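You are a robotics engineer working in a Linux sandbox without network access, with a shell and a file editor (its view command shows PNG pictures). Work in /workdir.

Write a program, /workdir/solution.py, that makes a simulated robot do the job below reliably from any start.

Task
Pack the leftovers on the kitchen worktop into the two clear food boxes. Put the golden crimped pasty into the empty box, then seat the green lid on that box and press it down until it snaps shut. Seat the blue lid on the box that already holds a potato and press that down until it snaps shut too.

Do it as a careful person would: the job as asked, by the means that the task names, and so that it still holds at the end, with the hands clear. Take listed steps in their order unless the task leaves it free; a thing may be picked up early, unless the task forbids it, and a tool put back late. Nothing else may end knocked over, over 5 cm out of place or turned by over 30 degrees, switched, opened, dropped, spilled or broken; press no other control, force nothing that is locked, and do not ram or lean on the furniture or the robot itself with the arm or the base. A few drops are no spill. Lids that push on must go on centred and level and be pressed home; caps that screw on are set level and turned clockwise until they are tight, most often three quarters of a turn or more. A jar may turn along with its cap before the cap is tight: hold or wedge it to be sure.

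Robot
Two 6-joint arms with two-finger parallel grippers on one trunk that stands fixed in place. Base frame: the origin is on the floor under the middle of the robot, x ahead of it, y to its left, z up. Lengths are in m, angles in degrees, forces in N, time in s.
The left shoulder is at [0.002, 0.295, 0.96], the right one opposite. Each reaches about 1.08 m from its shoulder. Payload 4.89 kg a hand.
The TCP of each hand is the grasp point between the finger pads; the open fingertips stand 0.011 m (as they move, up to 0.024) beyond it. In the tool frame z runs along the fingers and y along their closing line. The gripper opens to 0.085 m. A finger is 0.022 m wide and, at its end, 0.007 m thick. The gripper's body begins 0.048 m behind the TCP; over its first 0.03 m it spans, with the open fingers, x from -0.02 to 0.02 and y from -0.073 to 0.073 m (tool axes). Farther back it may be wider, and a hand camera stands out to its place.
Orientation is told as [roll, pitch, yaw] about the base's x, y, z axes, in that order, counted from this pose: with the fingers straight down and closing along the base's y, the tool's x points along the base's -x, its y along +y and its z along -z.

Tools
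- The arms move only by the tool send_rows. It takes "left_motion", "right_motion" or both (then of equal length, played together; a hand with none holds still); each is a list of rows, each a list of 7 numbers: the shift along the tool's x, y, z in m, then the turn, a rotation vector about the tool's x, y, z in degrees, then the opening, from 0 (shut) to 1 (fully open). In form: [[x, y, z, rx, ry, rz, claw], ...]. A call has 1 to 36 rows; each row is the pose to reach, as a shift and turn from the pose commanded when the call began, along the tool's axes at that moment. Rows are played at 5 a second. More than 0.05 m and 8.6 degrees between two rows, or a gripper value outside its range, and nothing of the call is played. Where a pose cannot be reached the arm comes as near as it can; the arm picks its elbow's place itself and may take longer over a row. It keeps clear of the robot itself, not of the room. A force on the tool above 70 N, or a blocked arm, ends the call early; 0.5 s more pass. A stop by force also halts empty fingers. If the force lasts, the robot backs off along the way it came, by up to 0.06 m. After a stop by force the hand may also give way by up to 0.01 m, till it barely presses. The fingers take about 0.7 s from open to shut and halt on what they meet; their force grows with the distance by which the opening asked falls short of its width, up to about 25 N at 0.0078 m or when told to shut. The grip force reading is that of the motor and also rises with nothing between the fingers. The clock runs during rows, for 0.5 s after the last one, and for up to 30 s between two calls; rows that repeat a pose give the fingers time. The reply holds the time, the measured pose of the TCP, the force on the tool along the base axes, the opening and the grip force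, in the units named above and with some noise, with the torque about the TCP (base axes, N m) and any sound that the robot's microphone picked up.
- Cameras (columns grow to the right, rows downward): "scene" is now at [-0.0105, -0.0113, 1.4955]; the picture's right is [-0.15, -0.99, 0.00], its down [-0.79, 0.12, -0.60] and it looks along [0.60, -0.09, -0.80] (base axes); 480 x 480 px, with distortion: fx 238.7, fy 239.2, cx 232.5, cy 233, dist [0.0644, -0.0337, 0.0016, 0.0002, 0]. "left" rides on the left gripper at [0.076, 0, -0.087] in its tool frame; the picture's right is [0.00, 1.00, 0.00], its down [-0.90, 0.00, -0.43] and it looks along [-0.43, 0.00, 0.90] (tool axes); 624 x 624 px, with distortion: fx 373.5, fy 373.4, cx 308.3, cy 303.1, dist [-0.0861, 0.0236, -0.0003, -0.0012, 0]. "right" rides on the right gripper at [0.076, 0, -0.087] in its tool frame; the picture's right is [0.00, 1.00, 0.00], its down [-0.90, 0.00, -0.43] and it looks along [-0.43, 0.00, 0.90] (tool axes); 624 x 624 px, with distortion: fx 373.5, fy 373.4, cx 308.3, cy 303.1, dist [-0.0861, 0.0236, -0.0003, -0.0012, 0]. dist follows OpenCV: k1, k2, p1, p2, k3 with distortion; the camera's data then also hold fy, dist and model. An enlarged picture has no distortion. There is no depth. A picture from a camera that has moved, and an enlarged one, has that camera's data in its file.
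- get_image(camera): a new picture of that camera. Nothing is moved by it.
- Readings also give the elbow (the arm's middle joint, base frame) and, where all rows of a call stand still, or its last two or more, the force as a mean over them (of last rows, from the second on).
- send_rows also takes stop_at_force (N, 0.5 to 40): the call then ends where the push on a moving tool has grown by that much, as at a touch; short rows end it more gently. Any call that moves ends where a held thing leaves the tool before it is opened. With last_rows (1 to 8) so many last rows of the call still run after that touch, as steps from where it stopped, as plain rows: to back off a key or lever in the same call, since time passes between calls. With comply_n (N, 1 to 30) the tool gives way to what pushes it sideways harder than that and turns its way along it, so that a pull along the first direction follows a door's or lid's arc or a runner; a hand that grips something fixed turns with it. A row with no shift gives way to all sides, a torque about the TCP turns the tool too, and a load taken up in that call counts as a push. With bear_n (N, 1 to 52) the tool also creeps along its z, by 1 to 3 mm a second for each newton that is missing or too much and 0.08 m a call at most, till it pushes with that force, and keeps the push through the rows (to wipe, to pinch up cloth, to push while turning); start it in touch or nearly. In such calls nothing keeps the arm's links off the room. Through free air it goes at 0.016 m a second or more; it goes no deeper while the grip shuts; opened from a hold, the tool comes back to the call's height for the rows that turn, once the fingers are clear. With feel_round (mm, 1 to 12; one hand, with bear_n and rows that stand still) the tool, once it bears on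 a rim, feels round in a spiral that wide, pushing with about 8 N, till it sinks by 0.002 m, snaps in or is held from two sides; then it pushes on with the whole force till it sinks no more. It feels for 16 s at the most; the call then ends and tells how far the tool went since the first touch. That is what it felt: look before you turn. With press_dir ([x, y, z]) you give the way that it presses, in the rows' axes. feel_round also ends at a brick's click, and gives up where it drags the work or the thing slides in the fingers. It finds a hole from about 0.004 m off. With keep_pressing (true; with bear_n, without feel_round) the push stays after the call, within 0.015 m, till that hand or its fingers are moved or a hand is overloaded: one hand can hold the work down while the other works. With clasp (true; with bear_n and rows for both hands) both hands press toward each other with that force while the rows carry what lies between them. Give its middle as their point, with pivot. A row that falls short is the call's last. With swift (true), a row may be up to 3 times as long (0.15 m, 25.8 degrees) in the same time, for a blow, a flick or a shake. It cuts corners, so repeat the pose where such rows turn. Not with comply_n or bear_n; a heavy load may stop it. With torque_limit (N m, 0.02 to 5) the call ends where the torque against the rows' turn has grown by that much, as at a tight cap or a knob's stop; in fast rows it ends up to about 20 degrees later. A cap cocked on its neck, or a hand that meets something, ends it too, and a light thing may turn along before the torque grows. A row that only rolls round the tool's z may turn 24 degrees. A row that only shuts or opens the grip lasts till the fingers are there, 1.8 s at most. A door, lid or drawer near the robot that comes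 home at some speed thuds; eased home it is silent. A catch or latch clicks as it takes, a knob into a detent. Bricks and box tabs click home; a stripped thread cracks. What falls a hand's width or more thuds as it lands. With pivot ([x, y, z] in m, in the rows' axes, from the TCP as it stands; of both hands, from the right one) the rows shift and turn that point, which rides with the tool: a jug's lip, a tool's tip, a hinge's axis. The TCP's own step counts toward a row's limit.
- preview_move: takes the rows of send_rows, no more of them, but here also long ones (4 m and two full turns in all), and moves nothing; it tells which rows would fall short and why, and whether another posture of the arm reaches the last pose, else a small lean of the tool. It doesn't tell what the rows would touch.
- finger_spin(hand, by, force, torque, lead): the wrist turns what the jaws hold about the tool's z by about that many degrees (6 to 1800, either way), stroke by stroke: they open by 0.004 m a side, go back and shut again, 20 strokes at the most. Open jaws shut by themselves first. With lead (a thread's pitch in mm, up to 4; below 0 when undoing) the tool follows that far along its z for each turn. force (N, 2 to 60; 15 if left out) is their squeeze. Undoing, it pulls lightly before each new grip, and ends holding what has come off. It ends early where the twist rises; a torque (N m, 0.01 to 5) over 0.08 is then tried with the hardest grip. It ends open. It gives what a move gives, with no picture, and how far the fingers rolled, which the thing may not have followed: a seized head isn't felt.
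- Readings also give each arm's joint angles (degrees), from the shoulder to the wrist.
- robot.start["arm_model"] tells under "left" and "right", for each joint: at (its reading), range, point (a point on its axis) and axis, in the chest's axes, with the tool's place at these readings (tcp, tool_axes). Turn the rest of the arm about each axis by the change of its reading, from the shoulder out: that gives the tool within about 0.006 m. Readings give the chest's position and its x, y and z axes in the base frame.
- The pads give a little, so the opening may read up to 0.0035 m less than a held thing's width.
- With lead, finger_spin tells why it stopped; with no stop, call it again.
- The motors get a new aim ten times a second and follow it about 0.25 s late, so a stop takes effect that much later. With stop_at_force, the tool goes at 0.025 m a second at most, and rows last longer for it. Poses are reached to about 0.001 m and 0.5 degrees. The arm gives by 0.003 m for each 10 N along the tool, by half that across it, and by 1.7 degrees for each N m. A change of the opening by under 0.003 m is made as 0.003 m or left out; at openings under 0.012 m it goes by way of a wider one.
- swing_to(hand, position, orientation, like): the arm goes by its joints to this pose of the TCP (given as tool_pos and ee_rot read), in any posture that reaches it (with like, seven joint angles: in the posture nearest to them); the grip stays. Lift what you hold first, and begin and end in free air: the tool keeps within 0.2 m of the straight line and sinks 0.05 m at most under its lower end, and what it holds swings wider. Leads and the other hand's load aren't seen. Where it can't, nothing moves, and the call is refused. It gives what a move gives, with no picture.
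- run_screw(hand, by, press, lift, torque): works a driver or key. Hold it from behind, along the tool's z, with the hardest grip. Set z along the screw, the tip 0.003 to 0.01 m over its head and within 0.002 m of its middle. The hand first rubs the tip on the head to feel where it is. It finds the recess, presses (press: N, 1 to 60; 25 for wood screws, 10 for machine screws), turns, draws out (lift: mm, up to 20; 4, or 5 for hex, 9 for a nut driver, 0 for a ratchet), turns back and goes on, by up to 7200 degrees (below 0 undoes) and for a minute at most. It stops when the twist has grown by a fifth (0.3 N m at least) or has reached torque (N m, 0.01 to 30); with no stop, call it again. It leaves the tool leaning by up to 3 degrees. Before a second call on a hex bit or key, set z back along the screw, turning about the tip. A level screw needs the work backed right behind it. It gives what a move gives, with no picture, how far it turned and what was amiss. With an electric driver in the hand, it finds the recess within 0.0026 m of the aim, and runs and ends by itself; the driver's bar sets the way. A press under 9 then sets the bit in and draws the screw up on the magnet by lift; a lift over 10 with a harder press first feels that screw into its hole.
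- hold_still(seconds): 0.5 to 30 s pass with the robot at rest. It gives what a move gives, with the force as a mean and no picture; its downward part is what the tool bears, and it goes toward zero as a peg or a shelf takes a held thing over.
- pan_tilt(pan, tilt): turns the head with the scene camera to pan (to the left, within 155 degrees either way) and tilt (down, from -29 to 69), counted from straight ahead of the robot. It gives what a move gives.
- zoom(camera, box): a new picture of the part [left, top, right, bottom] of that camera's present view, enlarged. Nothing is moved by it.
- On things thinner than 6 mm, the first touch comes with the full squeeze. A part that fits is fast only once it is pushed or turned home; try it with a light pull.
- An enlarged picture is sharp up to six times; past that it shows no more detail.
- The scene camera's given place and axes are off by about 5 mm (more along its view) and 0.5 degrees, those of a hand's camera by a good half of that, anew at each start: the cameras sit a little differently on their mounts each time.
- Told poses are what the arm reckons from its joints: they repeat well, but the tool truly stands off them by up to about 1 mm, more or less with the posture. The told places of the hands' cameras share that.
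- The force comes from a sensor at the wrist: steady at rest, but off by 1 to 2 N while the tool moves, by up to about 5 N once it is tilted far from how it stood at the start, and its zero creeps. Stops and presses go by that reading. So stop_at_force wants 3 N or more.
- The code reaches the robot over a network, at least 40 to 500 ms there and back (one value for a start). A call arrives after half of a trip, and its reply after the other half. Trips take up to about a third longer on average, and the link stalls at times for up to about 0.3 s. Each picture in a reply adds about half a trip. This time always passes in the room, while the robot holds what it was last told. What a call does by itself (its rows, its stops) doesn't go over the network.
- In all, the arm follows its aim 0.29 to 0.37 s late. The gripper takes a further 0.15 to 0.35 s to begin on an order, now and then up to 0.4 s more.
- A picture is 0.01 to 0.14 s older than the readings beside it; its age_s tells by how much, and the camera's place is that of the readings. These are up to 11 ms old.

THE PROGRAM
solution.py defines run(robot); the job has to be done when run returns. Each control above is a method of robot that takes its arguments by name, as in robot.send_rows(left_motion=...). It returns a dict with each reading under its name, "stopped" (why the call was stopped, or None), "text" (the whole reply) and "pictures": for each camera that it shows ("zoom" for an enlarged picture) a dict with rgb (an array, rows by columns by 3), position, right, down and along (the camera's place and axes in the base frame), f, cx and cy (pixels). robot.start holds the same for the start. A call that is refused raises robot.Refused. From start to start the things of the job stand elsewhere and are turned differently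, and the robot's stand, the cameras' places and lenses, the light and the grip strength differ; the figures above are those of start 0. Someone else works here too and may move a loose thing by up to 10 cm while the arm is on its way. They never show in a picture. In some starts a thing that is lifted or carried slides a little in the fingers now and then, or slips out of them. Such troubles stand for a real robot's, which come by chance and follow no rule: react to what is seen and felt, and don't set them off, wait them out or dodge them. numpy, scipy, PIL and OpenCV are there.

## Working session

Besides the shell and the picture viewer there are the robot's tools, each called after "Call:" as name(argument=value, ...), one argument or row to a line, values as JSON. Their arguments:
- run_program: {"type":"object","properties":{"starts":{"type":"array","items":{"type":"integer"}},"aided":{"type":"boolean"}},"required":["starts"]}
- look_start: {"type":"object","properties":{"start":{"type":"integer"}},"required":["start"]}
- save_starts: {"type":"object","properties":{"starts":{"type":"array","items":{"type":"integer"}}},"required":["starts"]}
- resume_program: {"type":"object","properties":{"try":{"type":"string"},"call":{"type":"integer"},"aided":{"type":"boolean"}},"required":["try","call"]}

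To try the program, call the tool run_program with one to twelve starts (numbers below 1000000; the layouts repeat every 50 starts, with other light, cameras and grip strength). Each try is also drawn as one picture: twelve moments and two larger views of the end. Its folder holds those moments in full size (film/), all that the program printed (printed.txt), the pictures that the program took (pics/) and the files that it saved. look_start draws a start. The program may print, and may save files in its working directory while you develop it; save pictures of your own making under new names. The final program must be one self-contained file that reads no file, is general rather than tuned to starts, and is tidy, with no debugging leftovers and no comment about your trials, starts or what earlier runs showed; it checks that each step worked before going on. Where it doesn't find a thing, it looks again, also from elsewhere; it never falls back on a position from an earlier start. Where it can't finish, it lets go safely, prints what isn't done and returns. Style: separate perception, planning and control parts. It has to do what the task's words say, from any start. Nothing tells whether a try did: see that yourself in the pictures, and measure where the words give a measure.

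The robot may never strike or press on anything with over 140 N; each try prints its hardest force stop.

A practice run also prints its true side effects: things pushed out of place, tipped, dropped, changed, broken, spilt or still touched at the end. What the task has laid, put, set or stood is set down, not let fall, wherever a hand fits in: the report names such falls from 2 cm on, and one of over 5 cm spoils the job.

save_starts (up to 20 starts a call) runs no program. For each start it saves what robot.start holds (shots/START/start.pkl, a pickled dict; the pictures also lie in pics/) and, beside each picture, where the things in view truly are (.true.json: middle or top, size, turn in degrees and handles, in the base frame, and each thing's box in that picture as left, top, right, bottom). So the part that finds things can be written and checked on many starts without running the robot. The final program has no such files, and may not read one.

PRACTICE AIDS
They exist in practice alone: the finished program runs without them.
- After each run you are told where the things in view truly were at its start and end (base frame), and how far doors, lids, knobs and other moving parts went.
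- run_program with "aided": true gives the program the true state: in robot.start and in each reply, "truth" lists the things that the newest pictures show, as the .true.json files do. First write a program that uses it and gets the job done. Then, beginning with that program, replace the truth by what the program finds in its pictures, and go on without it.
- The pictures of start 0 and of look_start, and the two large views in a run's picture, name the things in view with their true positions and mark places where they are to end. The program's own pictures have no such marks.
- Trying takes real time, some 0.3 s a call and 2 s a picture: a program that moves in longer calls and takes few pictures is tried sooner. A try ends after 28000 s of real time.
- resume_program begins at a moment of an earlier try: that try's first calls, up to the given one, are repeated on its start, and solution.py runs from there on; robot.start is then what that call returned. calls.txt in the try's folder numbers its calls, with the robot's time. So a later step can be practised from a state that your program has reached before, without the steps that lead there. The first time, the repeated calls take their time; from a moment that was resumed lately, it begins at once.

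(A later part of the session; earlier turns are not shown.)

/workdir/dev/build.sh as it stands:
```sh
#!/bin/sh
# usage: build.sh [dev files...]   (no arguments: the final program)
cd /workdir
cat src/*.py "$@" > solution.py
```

```bash
cd /workdir && cat src/a_head.py src/b1_view.py src/b2_plan.py
```

```text
"""Pack the pasty into the empty food box, then snap the green and the blue lid shut.

The file has four parts: shared geometry, perception (pictures to poses), planning (poses
to grasps and paths) and control (the arms and the steps of the job). Poses are 4 x 4
matrices in the base frame; lengths are in metres and angles in degrees.
"""
from dataclasses import dataclass
from functools import cache, partial
from itertools import combinations, cycle, product
from typing import NamedTuple

import cv2
import numpy as np
from scipy.ndimage import gaussian_filter1d
from scipy.optimize import least_squares
from scipy.spatial.transform import Rotation

# ======================================================================================
# Geometry
# ======================================================================================

WORKTOP = 0.93                  # standard height; every grasp feels for the true one
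TRAVEL_HEIGHT = WORKTOP + 0.13  # of the TCP: loads clear the boxes, the wrist the cupboards

BOX_HEIGHT = 0.061              # a box's frame lies in the middle of its foot, x lengthwise
BOX_HALF = (0.081, 0.045)
BOX_CORNER = 0.026

LID_HALF = (0.085, 0.049)       # a lid's frame lies in the middle of its top, x lengthwise
LID_HEIGHT = 0.027              # from its top to the ends of the tabs that it stands on
LID_SKIRT = 0.017
LID_RECESS = 0.004
LID_RIM_WIDTH = 0.012
LID_SEAT = BOX_HEIGHT + 0.0083  # height of a lid's top when it lies loose on a box

PASTY_WIDTH = 0.069             # its frame lies in the middle of its foot, y to the crimp

FULL_OPENING = 0.085
FINGER_HALF_WIDTH = 0.011
FINGERS_DOWN = np.diag([-1.0, 1.0, -1.0, 1.0])
HAND_CAMERA = np.array([0.076, 0.0, -0.087])


def shift(x=0.0, y=0.0, z=0.0):
    pose = np.eye(4)
    pose[:3, 3] = x, y, z
    return pose


def turn(x=0.0, y=0.0, z=0.0):
    """The pose that turns by a rotation vector."""
    pose = np.eye(4)
    pose[:3, :3] = cv2.Rodrigues(np.radians([x, y, z]))[0]
    return pose


def apply(pose, points):
    return np.asarray(points) @ pose[:3, :3].T + pose[:3, 3]


def relative(frame, pose):
    """The pose as seen from the frame."""
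    return np.linalg.solve(frame, pose)


def at_height(pose, height):
    return shift(z=height - pose[2, 3]) @ pose


def yaw_of(pose):
    return np.degrees(np.arctan2(pose[1, 0] - pose[0, 1], pose[0, 0] + pose[1, 1]))


def levelled(pose):
    """The level pose at the same place whose x points the same way."""
    return shift(*pose[:3, 3]) @ turn(z=np.degrees(np.arctan2(pose[1, 0], pose[0, 0])))


def tilt_of(pose):
    return np.degrees(np.arccos(np.clip(pose[2, 2], -1.0, 1.0)))


def slanted(pose):
    return 4.0 < tilt_of(pose) < 176.0


def rotation_vector(pose):
    return Rotation.from_matrix(pose[:3, :3]).as_rotvec(degrees=True)


def apart(first, second):
    """Level distance between two poses."""
    return np.linalg.norm(first[:2, 3] - second[:2, 3])


def fingertip_reach(gap):
    """How far the fingertips stand beyond the TCP: they swing on arcs as they close."""
    return -0.0335 + np.sqrt(0.0585 ** 2 - (gap / 2 - 0.0055) ** 2)


def finger_solids(gap):
    """Corners of the two fingers and of their two linkages, in the tool's frame."""
    pad, tip = gap / 2, fingertip_reach(gap)
    finger = [(0.011, pad, tip), (0.011, pad + 0.007, tip), (0.007, pad + 0.015, tip - 0.012),
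              (0.014, pad + 0.019, tip - 0.05), (0.014, pad, tip - 0.05)]
    linkage = [(0.014, pad, tip - 0.038), (0.007, pad + 0.029, tip - 0.034),
               (0.007, 0.068, -0.058), (0.02, 0.05, -0.07), (0.02, min(pad, 0.03), -0.06)]
    return np.array([[(sx * x, sy * y, z) for x, y, z in part for sx in (1, -1)]
                     for part in (finger, linkage) for sy in (1, -1)])


def filled(corners):
    """The corners of a convex body together with the midpoints between them."""
    return ((corners[:, None] + corners) / 2).reshape(-1, 3)


def outside_box(points, box):
    """How far points lie outside the rim of a box as seen from above; negative inside."""
    beyond = abs(apply(np.linalg.inv(box), points)[:, :2]) - BOX_HALF + BOX_CORNER
    return np.linalg.norm(beyond.clip(0), axis=1) - BOX_CORNER


# ======================================================================================
# Perception
# ======================================================================================

class View:
    """A picture together with the camera that took it."""

    def __init__(self, rgb, pose, focal, centre, distortion=(0.0,) * 5):
        self.rgb, self.pose = rgb, pose
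        self.matrix = np.array([[focal[0], 0, centre[0]], [0, focal[1], centre[1]], [0, 0, 1.0]])
        self.distortion = np.array(distortion, float)
        self.hidden = np.zeros(rgb.shape[:2], np.uint8)

    @classmethod
    def of(cls, picture, correction=np.eye(4)):
        pose = shift(*picture["position"])
        axes = np.transpose([picture["right"], picture["down"], picture["along"]])
        pose[:3, :3] = Rotation.from_matrix(axes).as_matrix()
        return cls(np.asarray(picture["rgb"], np.uint8), pose @ correction,
                   (picture["f"], picture.get("fy", picture["f"])),
                   (picture["cx"], picture["cy"]), picture.get("dist", (0.0,) * 5))

    def project(self, points):
        local = (np.asarray(points) - self.pose[:3, 3]) @ self.pose[:3, :3]
        x, y = np.moveaxis(local[..., :2] / np.maximum(local[..., 2:], 0.005), -1, 0)
        k1, k2, p1, p2, k3 = self.distortion
        r2 = np.minimum(x * x + y * y, 2.0)
        radial = 1 + r2 * (k1 + r2 * (k2 + r2 * k3)) + 2 * (p1 * y + p2 * x)
        bent = np.stack([x * radial + p2 * r2, y * radial + p1 * r2], -1)
        return bent * self.matrix.diagonal()[:2] + self.matrix[:2, 2]

    def hide(self, points):
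        """Ignore what lies behind a convex body."""
        hull = cv2.convexHull(self.project(points).astype(np.int32))
        cv2.fillConvexPoly(self.hidden, hull, 1)
        cv2.polylines(self.hidden, [hull], True, 1, thickness=9)

    def on_plane(self, pixels, height, correction=np.eye(4)):
        """Where the rays through the pixels meet a level plane."""
        pixels = np.asarray(pixels, float).reshape(-1, 1, 2)
        flat = cv2.undistortPoints(pixels, self.matrix, self.distortion).reshape(-1, 2)
        pose = self.pose @ correction
        rays = np.c_[flat, np.ones(len(flat))] @ pose[:3, :3].T
        return pose[:3, 3] + rays * ((height - pose[2, 3]) / rays[:, 2:])


def sample(image, pixels, outside=np.nan):
    return cv2.remap(image, np.asarray(pixels, np.float32), None, cv2.INTER_LINEAR,
                     borderValue=(outside,) * 3)


def mount_correction(views):
    """How a hand camera really sits: the worktop's speckles must agree between its views."""
    sift, matcher = cv2.SIFT_create(2500), cv2.BFMatcher(crossCheck=True)
    features = [sift.detectAndCompute(view.rgb, None) for view in views]
    pairs = []
    for (one, (keys, codes)), (other, (other_keys, other_codes)) in combinations(
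            zip(views, features), 2):
        pixels = np.array([(keys[match.queryIdx].pt, other_keys[match.trainIdx].pt)
                           for match in matcher.match(codes, other_codes)])
        misfit = one.on_plane(pixels[:, 0], WORKTOP) - other.on_plane(pixels[:, 1], WORKTOP)
        pixels = pixels[np.linalg.norm(misfit, axis=1) < 0.02]
        if len(pixels):
            pairs.append((one, other, pixels))

    def correction(values):
        return shift(*values[:3] / 1000) @ turn(*values[3:])

    def residuals(values):
        mount = correction(values)
        misfits = [(one.on_plane(pixels[:, 0], WORKTOP, mount)
                    - other.on_plane(pixels[:, 1], WORKTOP, mount))[:, :2].ravel() * 1000
                   for one, other, pixels in pairs]
        return np.concatenate([*misfits, values * np.repeat([0.05, 0.5], 3)])

    fit = least_squares(residuals, np.zeros(6), loss="soft_l1", f_scale=0.3)
    return correction(fit.x)


def ramp(values, low, high):
    return np.clip((values - low) / (high - low), 0, 1)


class Overhead:
    """Views from one place, redrawn to scale on a level plane around a centre point."""

    def __init__(self, views, centre, half_size, scale):
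        self.eye, self.height, self.scale = views[0].pose[:3, 3], centre[2], scale
        self.corner = np.asarray(centre[:2]) - half_size
        columns, rows = (2 * np.broadcast_to(half_size, 2) / scale).astype(int)
        x, y = np.meshgrid(np.arange(columns), np.arange(rows))
        ground = np.dstack([x * scale, y * scale, 0 * x]) + [*self.corner, self.height]
        self.rgb = np.full((rows, columns, 3), np.nan, np.float32)
        for view in views:
            shown = np.where(view.hidden[..., None], np.nan, view.rgb).astype(np.float32)
            drawn = sample(shown, view.project(ground))
            self.rgb = np.where(np.isnan(self.rgb), drawn, self.rgb)
        self.seen = ~np.isnan(self.rgb[..., 0])
        self.rgb = self.balanced(self.rgb)
        self.cues = {}

    def balanced(self, rgb):
        """Colours in which the worktop's speckles are grey and its white ones read 1."""
        coarse, fine = (cv2.GaussianBlur(rgb, (0, 0), size / self.scale) for size in (0.004, 0.001))
        contrast = abs(fine - coarse)
        busy = cv2.blur(np.nan_to_num(contrast.min(axis=2)), (round(0.02 / self.scale),) * 2)
        speckled = (busy >= np.percentile(busy[self.seen], 70)) & ~np.isnan(contrast[..., 0])
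        cast, middle = np.median(contrast[speckled], axis=0), np.median(coarse[speckled], axis=0)
        rgb = (rgb - middle) * (cast.mean() / cast) + middle.mean()
        return np.nan_to_num(rgb / np.percentile(rgb[speckled], 90)).clip(0, None)

    def project(self, points):
        rays = np.asarray(points) - self.eye
        ground = self.eye[:2] + rays[..., :2] * (self.height - self.eye[2]) / rays[..., 2:]
        return (ground - self.corner) / self.scale

    def disc(self, radius):
        size = 2 * max(1, round(radius / self.scale)) + 1
        return cv2.getStructuringElement(cv2.MORPH_ELLIPSE, (size, size))

    def cue(self, colour):
        """A map that is about 1 higher on a thing of that colour than on the worktop."""
        if colour in self.cues:
            return self.cues[colour]
        rgb = cv2.GaussianBlur(self.rgb, (0, 0), 0.7)
        red, green, blue = cv2.split(rgb)
        bright = np.maximum(np.maximum(red, green), blue)
        usable = cv2.erode(self.seen.astype(np.uint8), np.ones((5, 5))) > 0
        if colour == "clear":  # milky plastic veils the black speckles behind it
            cue = 3.0 * np.sqrt(rgb.min(axis=2) + 0.1)
        elif colour == "golden":
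            cue = ramp((red - blue) / (bright + 0.1), 0.04, 0.2) * ramp(green, 0.3, 0.7)
            cue = cv2.morphologyEx(cue, cv2.MORPH_CLOSE, self.disc(0.003))
        else:
            own, other = (green, blue) if colour == "green" else (blue, green)
            cue = ramp((own - np.maximum(red, other)) / (bright + 0.2), 0.02, 0.18)
        self.cues[colour] = np.where(usable, cue, np.nan).astype(np.float32)
        return self.cues[colour]


def rounded_ring(half_length, half_width, radius, height):
    angles = np.radians(np.linspace(0, 90, 7))
    x = half_length - radius + radius * np.cos(angles)
    y = half_width - radius + radius * np.sin(angles)
    return np.concatenate([np.c_[sx * x, sy * y, np.full(7, height)]
                           for sx, sy in product((1, -1), repeat=2)])


def half_moon(half_length, back, front, height):
    angles = np.radians(np.linspace(0, 180, 19))
    return np.c_[half_length * np.cos(angles), back + (front - back) * np.sin(angles),
                 np.full(19, height)]


@dataclass(frozen=True, eq=False)
class Thing:
    """What one of the things of the job looks like."""
    name: str
    colour: str
    solid: np.ndarray       # corners of its convex shape
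    rests: tuple            # poses in which it may lie over the origin, the usual one first
    widest: float = 0.0     # height of its widest part in its frame
    period: int = 180       # of its rotational symmetry
    ragged: float = 0.0     # how far its edge strays from that shape

    def turned(self, start, end):
        """The least turn about the upright that makes it look at the start as at the end."""
        yaw = yaw_of(relative(levelled(start), levelled(end)))
        return (yaw + self.period / 2) % self.period - self.period / 2


BOX_SOLID = np.concatenate([rounded_ring(*BOX_HALF, BOX_CORNER, BOX_HEIGHT - 0.0015),
                            rounded_ring(0.071, 0.035, 0.016, 0.0)])
LID_SOLID = np.concatenate([rounded_ring(*LID_HALF, 0.030, -0.003),
                            rounded_ring(*LID_HALF, 0.030, -LID_SKIRT),
                            list(product((-0.0863, 0.0863), (-0.025, 0.025), (-LID_HEIGHT,)))])
PASTY_SOLID = np.concatenate([half_moon(0.059, -0.0345, 0.035, 0.002),
                              half_moon(0.061, -0.035, 0.037, 0.009),
                              half_moon(0.050, -0.031, 0.028, 0.021),
                              half_moon(0.037, -0.025, 0.018, 0.030),
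                              half_moon(0.023, -0.017, 0.007, 0.037)])

ON_THE_WORKTOP = shift(z=WORKTOP)
ACROSS_A_BOX = shift(z=WORKTOP + BOX_HEIGHT)
PASTY_RESTS = (ON_THE_WORKTOP, shift(z=WORKTOP + 0.033) @ turn(x=180.0), ACROSS_A_BOX)
LID_RESTS = (shift(z=WORKTOP + LID_HEIGHT), shift(z=WORKTOP + LID_SEAT))

PASTY = Thing("pasty", "golden", PASTY_SOLID, PASTY_RESTS, 0.009, period=360, ragged=0.002)
PASTY_BOX = Thing("box for the pasty", "clear", BOX_SOLID, (ON_THE_WORKTOP,), BOX_HEIGHT)
POTATO_BOX = Thing("box with the potato", "clear", BOX_SOLID, (ON_THE_WORKTOP,), BOX_HEIGHT)
GREEN_LID = Thing("green lid", "green", LID_SOLID, LID_RESTS)
BLUE_LID = Thing("blue lid", "blue", LID_SOLID, LID_RESTS)
BOXES = (PASTY_BOX, POTATO_BOX)
LIDS = (GREEN_LID, BLUE_LID)


def silhouette(overhead, thing, pose, count):
    """Evenly spaced points of the shape that form its outline, and the outward normals there."""
    pixels = overhead.project(apply(pose, thing.solid))
    hull = cv2.convexHull(pixels.astype(np.float32), returnPoints=False)[:, 0]
    start, end = hull, np.roll(hull, -1)
    lengths = np.linalg.norm(pixels[end] - pixels[start], axis=1)
    along = (np.arange(count) + 0.5) * lengths.sum() / count
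    side = np.searchsorted(lengths.cumsum(), along)
    left = ((lengths.cumsum()[side] - along) / lengths[side])[:, None]
    points = left * thing.solid[start[side]] + (1 - left) * thing.solid[end[side]]
    tangents = (pixels[end] - pixels[start])[side] / lengths[side, None]
    return points, tangents[:, ::-1] * [1, -1]


@dataclass
class Sighting:
    pose: np.ndarray
    support: float  # share of the outline that lies on an edge in the picture
    visible: float  # share of the outline that could be seen at all

    @property
    def agreement(self):
        return self.support / max(self.visible, 0.25)

    @property
    def convincing(self):
        return self.agreement >= 0.66


NOTHING = Sighting(np.eye(4), 0.0, 0.0)

ON_THE_LEVEL = (20, 20, 0, 0, 0, 20)  # play along x, y, z in mm and about x, y, z in degrees
AT_ANY_SLANT = (20, 20, 20, 20, 20, 20)
HELD_BY_THE_RIM = (10, 0.1, 0.03, 10, 2, 0.1)
HELD_ACROSS = (10, 0.1, 0.03, 0.1, 10, 0.1)


def sunk(thing, pose):
    """How deep a thing's lowest corner would lie under the worktop."""
    return WORKTOP - apply(pose, thing.solid)[:, 2].min()


def fit_outline(overhead, thing, pose, play=ON_THE_LEVEL, pivot=(0.0, 0.0, 0.0), grounded=False):
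    """Move a shape, with this much play about the pivot, till its outline lies on edges."""
    def moved(values):
        change = values[:6] * play
        there = pose @ shift(*(pivot + change[:3] / 1000)) @ turn(*change[3:]) @ shift(*-pivot)
        return shift(z=sunk(thing, there)) @ there if grounded else there

    def misfit(values):
        travelled = (overhead.project(apply(moved(values), points)) - pixels) * normals
        swell = 2.5 * np.tanh(values[6])  # blur makes things look a little larger or smaller
        return travelled.sum(axis=2).mean(axis=1) + swell - edges

    def residuals(values):
        return np.r_[weights * span / 4 * np.arctan(misfit(values) / (span / 4)), values]

    pivot, best = np.asarray(pivot), np.zeros(7)
    for reach in (0.014, 0.007, 0.004, 0.0025):
        outline = silhouette(overhead, thing, moved(best), 512)
        points, normals = (part.reshape(64, 8, -1) for part in outline)
        pixels = overhead.project(apply(moved(best), points))
        span = max(3.0, reach / overhead.scale)
        edges, weights, visible = falling_edges(overhead.cue(thing.colour), pixels, normals, span)
        best = least_squares(residuals, best, method="lm", xtol=1e-4).x
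    on_edge = abs(misfit(best)) < max(2.0, thing.ragged / overhead.scale)
    return Sighting(moved(best), np.mean(weights * on_edge), visible.mean())


def falling_edges(cue, pixels, normals, span):
    """For each piece of an outline: how far out the cue falls, how clearly, and if it is seen."""
    blur, offsets = max(1.2, span / 5), np.arange(-2 * span, 2 * span, 0.25)
    across = pixels.reshape(-1, 1, 2) + offsets[:, None] * normals.reshape(-1, 1, 2)
    strips = sample(cue, across).reshape(*pixels.shape[:2], -1).min(axis=1)
    falls = -gaussian_filter1d(strips, 4 * blur, order=1, truncate=2.5) * 10 * blur
    visible = ~np.isnan(falls[:, len(offsets) // 2])
    falls = np.nan_to_num(falls) * (abs(offsets) <= span) * visible[:, None]
    return offsets[falls.argmax(axis=1)], ramp(falls.max(axis=1), 0.1, 0.4), visible


def search(overhead, thing, rest, tries=5):
    """The few places where the thing seems most likely to lie in this way."""
    cue = overhead.cue(thing.colour)
    smooth = cv2.morphologyEx(np.nan_to_num(cue, nan=9.0), cv2.MORPH_OPEN, overhead.disc(0.005))
    smooth[np.isnan(cue)] = np.nan
    margin, side = 0.008 / overhead.scale, 0.25 * (overhead.eye[2] - rest[2, 3])
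    nudges = np.array(list(product(np.arange(-side / 2, side / 2, 0.008), repeat=2)))
    far_corner = overhead.corner + np.array(cue.shape[::-1]) * overhead.scale
    guesses = []
    for x, y, yaw in product(*map(np.arange, overhead.corner, far_corner, (side, side)),
                             range(0, thing.period, 12)):
        pose = shift(x, y) @ turn(z=yaw) @ rest
        points, normals = silhouette(overhead, thing, pose, 32)
        pixels = overhead.project(apply(pose, points)) + nudges[:, None] / overhead.scale
        falls = sample(smooth, pixels - margin * normals) - sample(smooth, pixels + margin * normals)
        scores = np.clip(np.nan_to_num(falls), -0.3, 0.8).mean(axis=1)
        guesses.append((scores.max(), shift(*nudges[scores.argmax()]) @ pose))
    guesses.sort(key=lambda guess: -guess[0])
    tried = []
    for _, pose in guesses:
        if all(apart(pose, other) > 0.04 or abs(thing.turned(pose, other)) > 120 for other in tried):
            tried.append(pose)
        if len(tried) == tries:
            break
    return [fit_outline(overhead, thing, pose) for pose in tried]


def best_of(sightings):
    return max(sightings, key=lambda sighting: sighting.support, default=NOTHING)


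def fit_slanted(overhead, thing, level_pose):
    """The best sighting of a thing that may lean on another, starting from a level guess."""
    fit = partial(fit_outline, overhead, thing, play=AT_ANY_SLANT, grounded=thing is PASTY)
    sight, sightings = level_pose[:3, 3] - overhead.eye, []
    for pose in level_pose @ [turn(x=-40), turn(), turn(x=40)]:
        rough = fit(shift(*sight * max(0.0, sunk(thing, pose)) / sight[2]) @ pose)
        sighting = fit(rough.pose)
        sighting.support -= 0.01 * max(0.0, sunk(thing, sighting.pose)) / overhead.scale
        sightings.append(sighting)
    return best_of(sightings)


def food_in(overhead, box):
    """How strongly golden the middle of a box looks: food reads over 1, a stain below it less."""
    spots = overhead.project(apply(box, rounded_ring(0.015, 0.008, 0.008, 0.04)))
    red, _, blue = np.nan_to_num(sample(overhead.rgb, spots[None])).mean(axis=(0, 1))
    return (red - blue) / 0.3


def recognise_box(overhead, box, places):
    """The boxes are told apart by their last places or, at first, by their contents."""
    sightings = search(overhead, box, ON_THE_WORKTOP)
    if box in places:
        return best_of(sighting for sighting in sightings
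                       if box is min(BOXES, key=lambda other: apart(places[other], sighting.pose)))
    first = best_of(sightings)
    second = best_of(sighting for sighting in sightings if apart(sighting.pose, first.pose) > 0.08)
    pair = sorted((first, second), key=lambda sighting: food_in(overhead, sighting.pose))
    return pair[BOXES.index(box)] if second.support > 0.5 else NOTHING


def recognise(overhead, thing, rests, places):
    """The best sighting of a thing, slanted only where that fits clearly better."""
    if thing in BOXES:
        return recognise_box(overhead, thing, places)
    level = best_of(sighting for rest in rests for sighting in search(overhead, thing, rest))
    aslant = fit_slanted(overhead, thing, level.pose) if level.agreement < 0.85 else NOTHING
    return aslant if aslant.support > level.support + 0.1 else level
```

```bash
cd /workdir && cat src/c_plan.py src/d_arm.py
```

```text
# ======================================================================================
# Planning
# ======================================================================================

HOVER = 0.025        # the last of every approach goes straight down
RIM_OPENING = 0.03   # with which the fingers straddle a lid's rim


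class Posture(NamedTuple):
    heading: float  # of the upright plane in which the arm lies
    spare: float    # reach that is left over
    height: float   # of the wrist
    twist: float    # of the hand


class ArmModel:
    """Closed-form posture of one arm, elbow up, with lengths from the robot's own model."""

    REACH_MARGIN = 0.006
    TWIST_MARGIN = 8.0

    def __init__(self, model, chest):
        points = np.array(model["point"])
        self.shoulder = points[0] + chest
        self.inward = -np.sign(self.shoulder[1])
        across, wrist_axis, hand_axis = np.array(model["axis"])[[1, 5, 6]]
        links = np.diff(points[2:5], axis=0)
        self.reach = np.linalg.norm(np.cross(links, across), axis=1).sum() - self.REACH_MARGIN
        self.offset = abs((points[6] - points[0]) @ across)
        self.wrist = abs((points[6] - points[4]) @ wrist_axis)
        self.hand = abs((model["tcp"] - points[5]) @ hand_axis)
        self.twist_limit = model["range"][6][1] - self.TWIST_MARGIN
        self.ceiling = TRAVEL_HEIGHT + self.hand + 0.008
        self.bumps = []  # postures in which the arm has met something

    def posture(self, pose):
        axis = pose[:3, 2]
        centre = pose[:3, 3] - self.hand * axis - self.shoulder
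        sidestep = np.arcsin(min(1.0, self.offset / np.hypot(*centre[:2])))
        heading = np.arctan2(centre[1], centre[0]) - self.inward * sidestep
        normal = np.array([-np.sin(heading), np.cos(heading), 0.0])
        link = np.cross(axis, normal)
        link /= np.linalg.norm(link)
        wrist = centre - self.wrist * link - self.inward * self.offset * normal
        twist = np.arctan2(-pose[:3, 1] @ link, -pose[:3, 0] @ link)
        return Posture(np.degrees(heading), self.reach - np.linalg.norm(wrist),
                       self.shoulder[2] + wrist[2], np.degrees(twist))

    def strain(self, pose):
        """Cost of a pose: infinite out of reach, high with the forearm low, high or swung out."""
        heading, spare, height, twist = self.posture(pose)
        blocked = any(abs(heading - bump.heading) < 3.0 and height < bump.height + 0.015
                      for bump in self.bumps)
        if blocked or spare < 0 or abs(twist) > self.twist_limit:
            return np.inf
        outward = max(0.0, -self.inward * heading - 7.0)
        cramped = max(0.0, 0.02 - spare) + max(0.0, WORKTOP + 0.21 - height)
        reared = max(0.0, height - pose[2, 3] + TRAVEL_HEIGHT - self.ceiling)
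        return 2.0 * outward + 200.0 * (cramped + reared) + abs(twist) / 90.0 + self.reach - spare

    def drawn_in(self, pose, spare=0.002):
        """The pose, shifted toward the shoulder and down as far as it takes to reach it with the
        wrist under the cupboards."""
        inward = self.shoulder[:2] - pose[:2, 3]
        step = shift(*(0.004 * inward / np.linalg.norm(inward)))
        for _ in range(150):
            if self.posture(pose).spare > spare:
                break
            pose = step @ pose
        return shift(z=min(0.0, self.ceiling - self.posture(pose).height)) @ pose

    def rest_pose(self):
        """High up: out of the head's view of the worktop and above the other arm's wrist."""
        return shift(0.37, -self.inward * 0.21, 1.44) @ FINGERS_DOWN

    def above(self, spot):
        """An easy pose at the travel height over a spot, or as near to it as the arm gets."""
        pose = self.drawn_in(at_height(spot, TRAVEL_HEIGHT) @ FINGERS_DOWN, spare=0.05)
        return pose @ turn(z=-self.posture(pose).heading)

    def path(self, start, end, step):
        """Poses on the straight line from start to end that stay within the wrist's range."""
        leans, yaws = [], []
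        for pose in (start, end):
            upright = pose @ FINGERS_DOWN
            heading = self.posture(pose).heading
            yaws.append(heading + (yaw_of(upright) - heading + 180.0) % 360.0 - 180.0)
            leans.append(rotation_vector(upright @ turn(z=-yaws[-1])))
        way = end[:3, 3] - start[:3, 3]
        angle = abs(yaws[1] - yaws[0]) + np.linalg.norm(leans[1] - leans[0])
        count = max(1, int(np.ceil(max(np.linalg.norm(way) / step, angle / min(8.0, 1000 * step)))))
        return [shift(*(start[:3, 3] + part * way))
                @ turn(*(leans[0] + part * (leans[1] - leans[0])))
                @ turn(z=yaws[0] + part * (yaws[1] - yaws[0])) @ FINGERS_DOWN
                for part in np.arange(1, count + 1) / count]


def viewpoint(model, target):
    """A tool pose from which the hand's camera sees the whole target, lying crosswise."""
    options = []
    for flip, lean in product((90.0, -90.0), (0.0, 10.0, 20.0, 30.0, 40.0)):
        outward = target[:2, 3] - model.shoulder[:2]
        outward /= np.linalg.norm(outward)
        facing = turn(z=yaw_of(target) + flip)
        if lean > 10.0:
            facing = turn(z=np.degrees(np.arctan2(outward[1], outward[0])))
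        pose = turn(lean * outward[1], -lean * outward[0]) @ facing @ FINGERS_DOWN
        pose = at_height(pose, TRAVEL_HEIGHT)
        camera, sight = apply(pose, HAND_CAMERA), pose[:3, :3] @ [-0.18, 0.0, 1.0]
        seen = camera + sight * (target[2, 3] - camera[2]) / sight[2]
        pose = shift(*(target[:2, 3] - seen[:2])) @ pose
        reached = model.drawn_in(pose)
        options.append((model.strain(reached) + 0.3 * lean + 300.0 * apart(pose, reached), reached))
    return min(options, key=lambda option: option[0])[1]


def calibration_viewpoints(model, spot):
    """Tool poses, turned against each other, that look down on the same patch."""
    return [model.above(spot) @ turn(z=yaw) @ shift(x=back, z=drop)
            for yaw, back, drop in ((80.0, -0.02, 0.0), (0.0, 0.02, 0.03), (0.0, -0.04, 0.0),
                                    (-80.0, -0.02, 0.0))]


def pinch(gap, flip, pitch):
    """A tool pose that pinches along y over the origin, its lowest corner at height zero."""
    pose = turn(y=pitch) @ turn(z=flip) @ FINGERS_DOWN
    low_side = -np.clip(1.5 * pose[2, 0], -1.0, 1.0)
    middle = apply(pose, [low_side * FINGER_HALF_WIDTH, 0.0, fingertip_reach(gap)])
    lowest = apply(pose, finger_solids(gap)[0])[:, 2].min()
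    return shift(-middle[0], -middle[1], -lowest) @ pose


def lean_of(tool):
    return tilt_of(tool @ FINGERS_DOWN)


def footprint(thing, place):
    """The level frame on the worktop under the middle of a thing, however it lies."""
    frame = at_height(levelled(place), WORKTOP)
    corners = apply(relative(frame, place), thing.solid)[:, :2]
    return frame @ shift(*(corners.min(axis=0) + corners.max(axis=0)) / 2)


def grasps_on(thing, place):
    """Tool poses that grip a thing, with their costs; leaning and off-centre ones reach farther."""
    for flip, pitch in product((0, 180), range(-30, 31, 6)):
        if thing in LIDS:
            for side, along in product((1, -1), (0.0, -0.02, 0.02, -0.04, 0.04)):
                rim = shift(along, side * (LID_HALF[1] - LID_RIM_WIDTH / 2), -LID_RECESS)
                yield place @ rim @ pinch(LID_RIM_WIDTH, flip, pitch), 200.0 * abs(along)
        elif not slanted(place):
            base = apply(place, (0.0, 0.0, PASTY.widest))[2] - PASTY.widest
            tips = WORKTOP if base < WORKTOP + 0.005 else base + 0.0025
            yield at_height(footprint(PASTY, place), tips) @ pinch(PASTY_WIDTH, flip, pitch), 0.0


def obstacles(places, thing):
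    """The tops of the boxes and lids around a thing."""
    return [at_height(levelled(pose), apply(pose, other.solid)[:, 2].max() + 0.0035)
            for other, pose in places.items() if other not in (thing, PASTY)]


@cache
def finger_points(gap):
    return np.unique(np.concatenate([filled(solid) for solid in finger_solids(gap)]), axis=0)


def access_cost(model, tool, gap, tops=()):
    """Cost of coming down on a pose: infinite if it is out of reach or a top is in the way."""
    hand = apply(tool, finger_points(gap))
    if any((outside_box(hand[hand[:, 2] < top[2, 3]], top) < 0.004).any() for top in tops):
        return np.inf
    if hand[:, 2].min() < WORKTOP or apply(tool, HAND_CAMERA)[2] < WORKTOP + BOX_HEIGHT + 0.025:
        return np.inf
    return max(model.strain(tool), model.strain(shift(z=HOVER) @ tool)) + 0.25 * lean_of(tool)


def hub_of(places):
    """The middle of the things: by way of it the hands miss the taller clutter around them."""
    return shift(*np.mean([pose[:3, 3] for pose in places.values()], axis=0))


def hooked(seat, hold, aside, roll, depth):
    """The tool's pose with a lid tipped about its held side, that deep over the box's rim."""
    side = np.sign(hold[1, 3])
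    hinge = shift(0.0, side * BOX_HALF[1], -LID_SKIRT)
    lift = BOX_HEIGHT + LID_SKIRT - LID_SEAT - depth
    return seat @ shift(0.0, side * aside, lift) @ hinge @ turn(x=-side * roll) @ relative(hinge, hold)


def peek_pose(thing, seat, hold):
    """A tool pose from which the camera sees the box past the load; a lid has to keep aside."""
    if thing is PASTY:
        return shift(z=HOVER) @ seat @ hold
    return at_height(seat @ shift(y=-0.065 * np.sign(hold[1, 3])) @ hold, TRAVEL_HEIGHT)


def best_seat(model, thing, hold, box, places):
    """The cost and the pose of the easier of the two ways round to let a thing go at a box."""
    options = []
    for half_turn in (0, 180):
        seat = places[box] @ shift(z=BOX_HEIGHT if thing is PASTY else LID_SEAT) @ turn(z=half_turn)
        cost = abs(yaw_of(relative(levelled(places[thing]), seat))) / 90.0
        if thing is PASTY:
            seat = seat @ relative(footprint(PASTY, places[PASTY]), places[PASTY])
            tools = [seat @ hold]
        else:
            tools = [hooked(seat, hold, 0.008, 9.0, 0.003), hooked(seat, hold, -0.005, 0.0, 0.003)]
            cost += 40.0 * apart(seat @ shift(y=-hold[1, 3]), hub_of(places))
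        cost += max(access_cost(model, tool, 0.0) + 0.1 * lean_of(tool) for tool in tools)
        options.append((cost, seat))
    return min(options, key=lambda option: option[0])


class Transfer(NamedTuple):
    cost: float = np.inf
    side: str = ""
    grasp: np.ndarray = None
    hold: np.ndarray = None  # the tool's pose in the thing's frame


def plan_grasp(models, thing, places, working, later_cost):
    """The best arm and grasp for a thing and for what follows; the working arm is preferred."""
    tops = obstacles(places, thing)
    gap = FULL_OPENING if thing is PASTY else RIM_OPENING
    options = [Transfer()]
    for (side, model), (grasp, cost) in product(models.items(), grasps_on(thing, places[thing])):
        cost += access_cost(model, grasp, gap, tops) + 1.5 * (side != working)
        if np.isfinite(cost):
            hold = relative(places[thing], grasp)
            options.append(Transfer(cost + later_cost(model, hold), side, grasp, hold))
    return min(options, key=lambda option: option.cost)


def plan_transfer(models, thing, box, places, working):
    """How a thing goes best to its box."""
    return plan_grasp(models, thing, places, working,
                      lambda model, hold: best_seat(model, thing, hold, box, places)[0])


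def plan_slide(models, lid, way, places, working):
    """How a shut box is best drawn along a way by its lid."""
    return plan_grasp(models, lid, places, working,
                      lambda model, hold: access_cost(model, way @ places[lid] @ hold, RIM_OPENING))


class Stroke(NamedTuple):
    cost: float = np.inf
    side: str = ""
    opening: float = 0.0
    start: np.ndarray = None
    way: np.ndarray = None


def stances(thing, frame, corners):
    """Ways to set the fingers that move a thing along the frame's x, with openings and costs.
    A lid is drawn by its recess. Behind the pasty, spread fingers keep it on course, while shut
    ones, edge on, pass closer by a box."""
    ahead, _, up = apply(np.linalg.inv(frame), corners).T
    for pitch in range(-20, 41, 10):
        if thing in LIDS:
            recess = shift(ahead.max() - 0.026, 0.0, LID_HEIGHT - LID_RECESS)
            yield from ((frame @ recess @ pinch(0.0, flip, pitch), 0.0, 0.0) for flip in (0, 180))
            continue
        spread = product([0.04], (0, 180), [0.0], [0.0])
        shut = product([0.0], (90, -90), (0.0, -0.01, 0.01, -0.02, 0.02), [10.0])
        for opening, flip, aside, cost in (*spread, *shut):
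            fingers = shift(z=0.004) @ pinch(opening, flip, pitch)
            front, _, height = apply(fingers, finger_points(opening)).T[..., None]
            behind = (front - ahead)[height < up + 0.003].max() + 0.006
            yield frame @ shift(-behind, aside) @ fingers, opening, cost + 200.0 * abs(aside)


def plan_stroke(models, thing, box, places, working):
    """How to shift a thing that lies too far away, or too near a box, to where it can be gripped."""
    foot, tops = footprint(thing, places[thing]), obstacles(places, thing)
    corners = apply(places[thing], thing.solid)
    body = filled(corners[cv2.convexHull(np.float32(corners[:, :2]), returnPoints=False)[:, 0]])
    if thing is PASTY:
        headings, distances = yaw_of(places[box]) + np.arange(0, 360, 15), (0.03, 0.06, 0.09, 0.12)
    else:
        headings, distances = yaw_of(foot) + np.arange(0, 360, 90), (0.02, 0.04)

    def room(way):
        return min(outside_box(body + way, top).min() for top in tops)

    options = [Stroke()]
    for heading in headings:
        frame = shift(*foot[:3, 3]) @ turn(z=heading)
        for distance in distances:
            ways = np.outer(np.linspace(0.0, distance, 5), frame[:3, 0])
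            if min(map(room, ways)) < min(0.005, room(0.0) - 0.002):
                break
            shifted = {**places, thing: shift(*ways[-1]) @ at_height(foot, thing.rests[0][2, 3])}
            then = plan_transfer(models, thing, box, shifted, working).cost + 30.0 * distance
            if then >= min(option.cost for option in options):
                continue
            for side, (start, opening, cost) in product(models, stances(thing, frame, corners)):
                cost += then + max(access_cost(models[side], shift(*way) @ start, opening, tops)
                                   for way in ways)
                options.append(Stroke(cost, side, opening, start, ways[-1]))
    return min(options, key=lambda option: option.cost)


def plan_press(model, lid, tool):
    """A tool pose with the shut fingers in the middle of a seated lid, turned little from now."""
    middle = at_height(levelled(lid), WORKTOP + LID_SEAT - LID_RECESS)
    options = [middle @ turn(z=yaw) @ pinch(0.0, 0, pitch)
               for yaw, pitch in product(range(0, 360, 15), range(-30, 31, 5))]
    return min(options, key=lambda pose: access_cost(model, pose, 0.0)
               + np.linalg.norm(rotation_vector(relative(tool, pose))) / 60.0)


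# ======================================================================================
# Control
# ======================================================================================

class Setback(Exception):
    """A step did not turn out as planned and has to be begun anew."""


class Arm:
    """Moves one hand; every call starts from the pose that was last measured."""

    def __init__(self, robot, side):
        self.robot, self.side = robot, side
        self.reply = robot.start
        self.model = ArmModel(robot.start["arm_model"][side], robot.start["chest position"])
        self.opening = FULL_OPENING
        self.snapped = False  # whether a snap has been heard since this was last cleared

    def reading(self, name):
        return np.asarray(self.reply[f"{self.side}_{name}"])

    @property
    def pose(self):
        pose = shift(*self.reading("tool_pos"))
        pose[:3, :3] = Rotation.from_euler("xyz", self.reading("ee_rot"), degrees=True).as_matrix()
        return pose @ FINGERS_DOWN

    @property
    def gap(self):
        return float(self.reading("finger_gap"))

    @property
    def holding(self):
        return self.reading("grasp_force") > 1.5 and self.gap > LID_RIM_WIDTH / 2

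    @property
    def raised(self):
        return self.pose[2, 3] > TRAVEL_HEIGHT + 0.05

    def height_over(self, pose):
        return self.pose[2, 3] - pose[2, 3]

    def distance_to(self, pose):
        return np.linalg.norm(self.pose[:3, 3] - pose[:3, 3])

    def _send(self, steps, openings, **options):
        rows = [[*map(float, step[:3, 3]), *map(float, rotation_vector(step)),
                 float(np.clip(opening / FULL_OPENING, 0.0, 1.0))]
                for step, opening in zip(steps, openings)]
        self.reply = self.robot.send_rows(**{f"{self.side}_motion": rows}, **options)
        self.snapped |= "snap" in (self.reply.get("heard") or "")
        return self.reply["stopped"]

    def follow(self, poses, **options):
        """Play the poses; returns why the robot stopped early, or None."""
        origin = self.pose
        for first in range(0, len(poses), 36):
            part = poses[first:first + 36]
            stopped = self._send([relative(origin, pose) for pose in part],
                                 [self.opening] * len(part), **options)
            if "leant on" in self.reply["text"]:
                self.model.bumps.append(self.model.posture(self.pose))
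                return "the arm brushed against something"
            if stopped:
                return stopped
            if "out of reach" in self.reply["text"]:
                return "a pose was out of reach"
            origin = part[-1]
        return None

    def move(self, *waypoints, step=0.04):
        """Go by the waypoints and come to rest at the last."""
        poses = [self.pose]
        for waypoint in waypoints:
            poses += self.model.path(poses[-1], waypoint, step)
        stopped = self.follow(poses[1:] + poses[-1:])
        if stopped:
            raise Setback(stopped)

    def settle(self, goal):
        """Go a short way and correct what the joints' friction leaves undone."""
        for _ in range(3):
            self.move(goal, step=0.01)
            if self.distance_to(goal) < 0.0004:
                break

    def rise(self):
        self.move(shift(z=HOVER) @ self.pose, step=0.005)

    def travel(self, goal, step=0.04, height=TRAVEL_HEIGHT):
        """Go up to the height, across, and down to the goal. Where the forearm would come low
        enough to meet the clutter, it is lowered bit by bit."""
        start, end = (self.model.drawn_in(at_height(pose, height)) for pose in (self.pose, goal))
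        across = map(self.model.drawn_in, self.model.path(start, end, 0.95 * step))
        lifts = np.arange(WORKTOP + 0.2 - self.model.posture(goal).height, 0.0, -0.004)
        stops = [self.model.drawn_in(shift(z=lift) @ goal) for lift in lifts] + [goal]
        self.move(start, *across, stops[0], step=step)
        for stop in stops[1:]:
            self.move(stop)

    def feel(self, goal, step=0.0015, force=3.0):
        """Creep toward the goal; True if something stopped the hand, twice at one place."""
        touched_at = None
        for _ in range(8):
            poses = self.model.path(self.pose, goal, step)
            stopped = self.follow(poses, stop_at_force=force)
            if not stopped:
                return False
            if "as much as was asked" not in stopped:
                raise Setback(stopped)
            if touched_at is not None and self.distance_to(touched_at) < 0.0007:
                return True
            touched_at, step = self.pose, min(step, 0.001)
        return True

    def grip(self, *openings):
        """Drive the fingers through the openings while the arm holds still."""
        openings = openings + openings[-1:] * 2
        self.opening = openings[-1]
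        self._send([np.eye(4)] * len(openings), openings)

    def press(self, limit):
        """Press down harder and harder till something snaps, up to the limit."""
        rest = self.reading("wrist_force")[2]
        for _ in range(15):
            step = relative(self.pose, shift(z=-0.001) @ self.pose)
            stopped = self._send([step, step @ step, step @ step @ step], [self.opening] * 3)
            if self.snapped or stopped or self.reading("wrist_force")[2] - rest > limit:
                break
```

```bash
cd /workdir && cat dev/rec.py dev/trace.py dev/e8.py dev/tr.sh dev/sum.sh dev/resume.py; dev/build.sh dev/rec.py dev/trace.py
```

```text
# ---- dev harness: records pictures' meta data and truth
import json, time
class Recorder:
    def __init__(s, robot):
        s._r=robot; s.start=robot.start; s.Refused=robot.Refused; s.meta=[]; s.tag=''; s.last=robot.start; s.truth=robot.start.get('truth',[]); s.n=0
    def __getattr__(s, name):
        f=getattr(s._r,name)
        def call(**kw):
            r=f(**kw); s.n+=1
            if 'left_tool_pos' in r: s.last=r
            if r.get('truth') and r.get('pictures'): s.truth=r['truth']
            for k in r:
                if 'leant' in k or k=='heard' or 'out of reach' in k: print('  [%d]'%s.n,k,r[k])
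            if r.get('stopped') and 'as much as' not in r['stopped']: print('  [%d] STOP'%s.n,r['stopped'][:90])
            for c in r.get('pictures',{}):
                cam=kw.get('camera',c)
                s.meta.append(dict(tag=s.tag,call=s.n,cam=cam,kind=c,truth=[t for t in r.get('truth',[]) if t['name'] in('pasty','lid','food box')],
                    reading={k:v for k,v in s.last.items() if k.startswith(cam+'_')}))
                json.dump(s.meta,open('meta.json','w'))
            return r
        return call
def true_pose(t):
    z={'pasty':t['centre'][2]-0.0175,'food box':0.93,'lid':t['centre'][2]+0.0085}[t['name']]
    return shift(t['centre'][0],t['centre'][1],z)@turn(z=t['yaw'])


# ---- dev tracing
def _p(pose): return '[%.4f %.4f %.4f y%.1f t%.1f]'%(*pose[:3,3],yaw_of(pose),tilt_of(pose))
def _rel(a,b):
    r=relative(a,b); return '(%.1f %.1f %.1f mm; %.1f %.1f %.1f deg)'%(*(r[:3,3]*1e3),*rotation_vector(r))
def _wrap(cls,name,after):
    f=getattr(cls,name)
    def g(self,*a,**k):
        r=f(self,*a,**k); after(self,r,*a); return r
    setattr(cls,name,g)
def _say(*a):
    with open('trace.txt','a') as f: print('[%d]'%R.n,*a,file=f)
def _st(a): return 'z %.4f gap %.4f g %.1f F %s'%(a.pose[2,3],a.gap,a.reading('grasp_force'),a.reading('wrist_force'))
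def _dw(a,goal): return np.round((a.pose[:3,3]-goal[:3,3])*1e3,1)
_wrap(Arm,'feel',lambda s,r,goal,*a:_say('feel',r,_dw(s,goal),_st(s)))
_wrap(Arm,'grip',lambda s,r,*a:_say('grip %.4f'%a[-1],_st(s)))
_wrap(Arm,'settle',lambda s,r,goal:_say('settle',_dw(s,goal),_st(s)))
_wrap(Arm,'press',lambda s,r,*a:_say('press',r,_st(s)))
def _truth(thing,pose):
    n={'clear':'food box','golden':'pasty'}.get(thing.colour,'lid')
    ts=[t for t in R.truth if t['name']==n]
    if not ts: return ''
    t=min(ts,key=lambda t:np.linalg.norm(np.array(t['centre'][:2])-pose[:2,3]))
    return 'TRUE %s y%s t%s %s'%(t['centre'],t.get('yaw'),t.get('tilt'),t.get('foot_top_z'))
_rec=recognise
def recognise(o,thing,*a):
    s=_rec(o,thing,*a); _say('see',thing.name,'%.2f/%.2f'%(s.support,s.visible),_p(s.pose),_truth(thing,s.pose)); return s
_fit=fit_outline
import sys
def fit_outline(*a,**k):
    s=_fit(*a,**k); who=sys._getframe(1).f_code.co_name
    if not who.startswith('<') and who not in('search','recognise','fit_slanted'):
        thing=[x for x in a if isinstance(x,Thing)][0]; pose=[x for x in a if isinstance(x,np.ndarray) and x.shape==(4,4)][0]
        _say(who,thing.name,'%.2f/%.2f'%(s.support,s.visible),_rel(pose,s.pose),_p(s.pose),_truth(thing,s.pose))
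    return s
_run=run
_print=print
def print(*a,**k):
    _print(*a,**k)
    if 'file' not in k: _say('PRINT',*a)
for _n in('pack_pasty','shift_free','pick_up','seat_lid','press_lid','let_go_safely','put_back'):
    _wrap(Packer,_n,lambda s,r,*a,_n=_n:_say('DONE',_n,s.arm.side,'lean %.0f'%lean_of(s.arm.pose)))
def run(robot):
    global R
    R=Recorder(robot)
    try: _run(R)
    except Setback as e: print('SETBACK',e)
    for t in R.truth:
        if t['name'] in('pasty','lid','food box'): _say('END',t['name'],t['centre'],t.get('yaw'),t.get('tilt'),t.get('foot_top_z'))


# ---- dev: practise recovery by opening the fingers on the way
DROPS={'golden':3,'green':2,'blue':2}
_travel=Arm.travel; _bring=Packer.bring_over
def bring(self,box):
    arm,load=self.arm,self.load; c=load.thing.colour
    if LEFT[c]>0:
        LEFT[c]-=1
        cost,seat=best_seat(arm.model,load.thing,load.hold,box,self.places)
        peek=arm.model.drawn_in(peek_pose(load.thing,seat,load.hold))
        way=arm.model.path(arm.model.drawn_in(at_height(arm.pose,peek[2,3])),peek,.005)
        if c!='golden': way+=arm.model.path(peek,hooked(seat,load.hold,.008,0,-.022),.005)
        d=np.array([outside_box((p@np.linalg.inv(load.hold))[None,:3,3],self.places[box])[0] for p in way])
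        ok=np.where((d<.045)&((d>-.02)|(c!='golden')))[0]
        k=RNG.choice(ok); p=arm.model.drawn_in(way[k])
        arm.travel(p,step=.02,height=peek[2,3])
        arm.grip(arm.gap+.012)
        _say('DROP',c,'edge distance %.3f'%d[k])
        raise Setback('practice drop')
    return _bring(self,box)
Packer.bring_over=bring
_run2=run
def print(*a,**k):
    if 'file' in k: _print(*a,**k)
    else:
        _say('PRINT',*a)
        if a[0]=='Not done:': _print(*a)
def run(robot):
    global LEFT,RNG
    LEFT=dict(DROPS); RNG=np.random.default_rng(int(robot.start['pictures']['scene']['rgb'].sum()))
    _run2(robot)
#!/bin/sh
# tr.sh run from to : compact trace
awk -F'[][]' -v a=$2 -v b=$3 '$2>=a && $2<=b' /workdir/runs/$1/trace.txt | grep -v -e fit_slanted -e settle -e 'grip 0.08' -e 'grip 0.07[14]0' | sed -e 's/box for the pasty/Ebox/; s/box with the potato/Pbox/; s/stopped in row//; s/; the commanded.*//; s/ F \[.*//; s/ \[[0-9.]*, [0-9.]*\]$//; s/0\.9300 //; s/ t0\.0\]/]/' | cut -c1-170
#!/bin/sh
# compact story of a run: drops, setbacks, first sighting after them
for r in "$@"; do echo "== $r"; awk '/DROP|Setback|Not done/{if($0!~/practice/)print; w=1; next} /DONE (shift|pack|press)/{print; w=/shift/} / see (pasty|green|blue).*TRUE/{if(w)print; w=0}' /workdir/runs/$r/trace.txt | sed -e 's/PRINT Setback: //; s/stopped in row//; s/; the commanded.*//; s/ \[[0-9.]*, [0-9.]*\]$//; s/\[[0-9.-]* [0-9.-]* \([0-9.]*\) y/[\1 y/' | cut -c1-130 | head -${N:-40}; done
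# ---- dev: fill in what a resumed start lacks
import pickle
def resumed(robot, start):
    s=pickle.load(open('/workdir/shots/%d/start.pkl'%(start%50),'rb'))
    for k in s:
        if k not in robot.start or (k=='pictures' and not robot.start[k]): robot.start[k]=s[k]
    return robot
```

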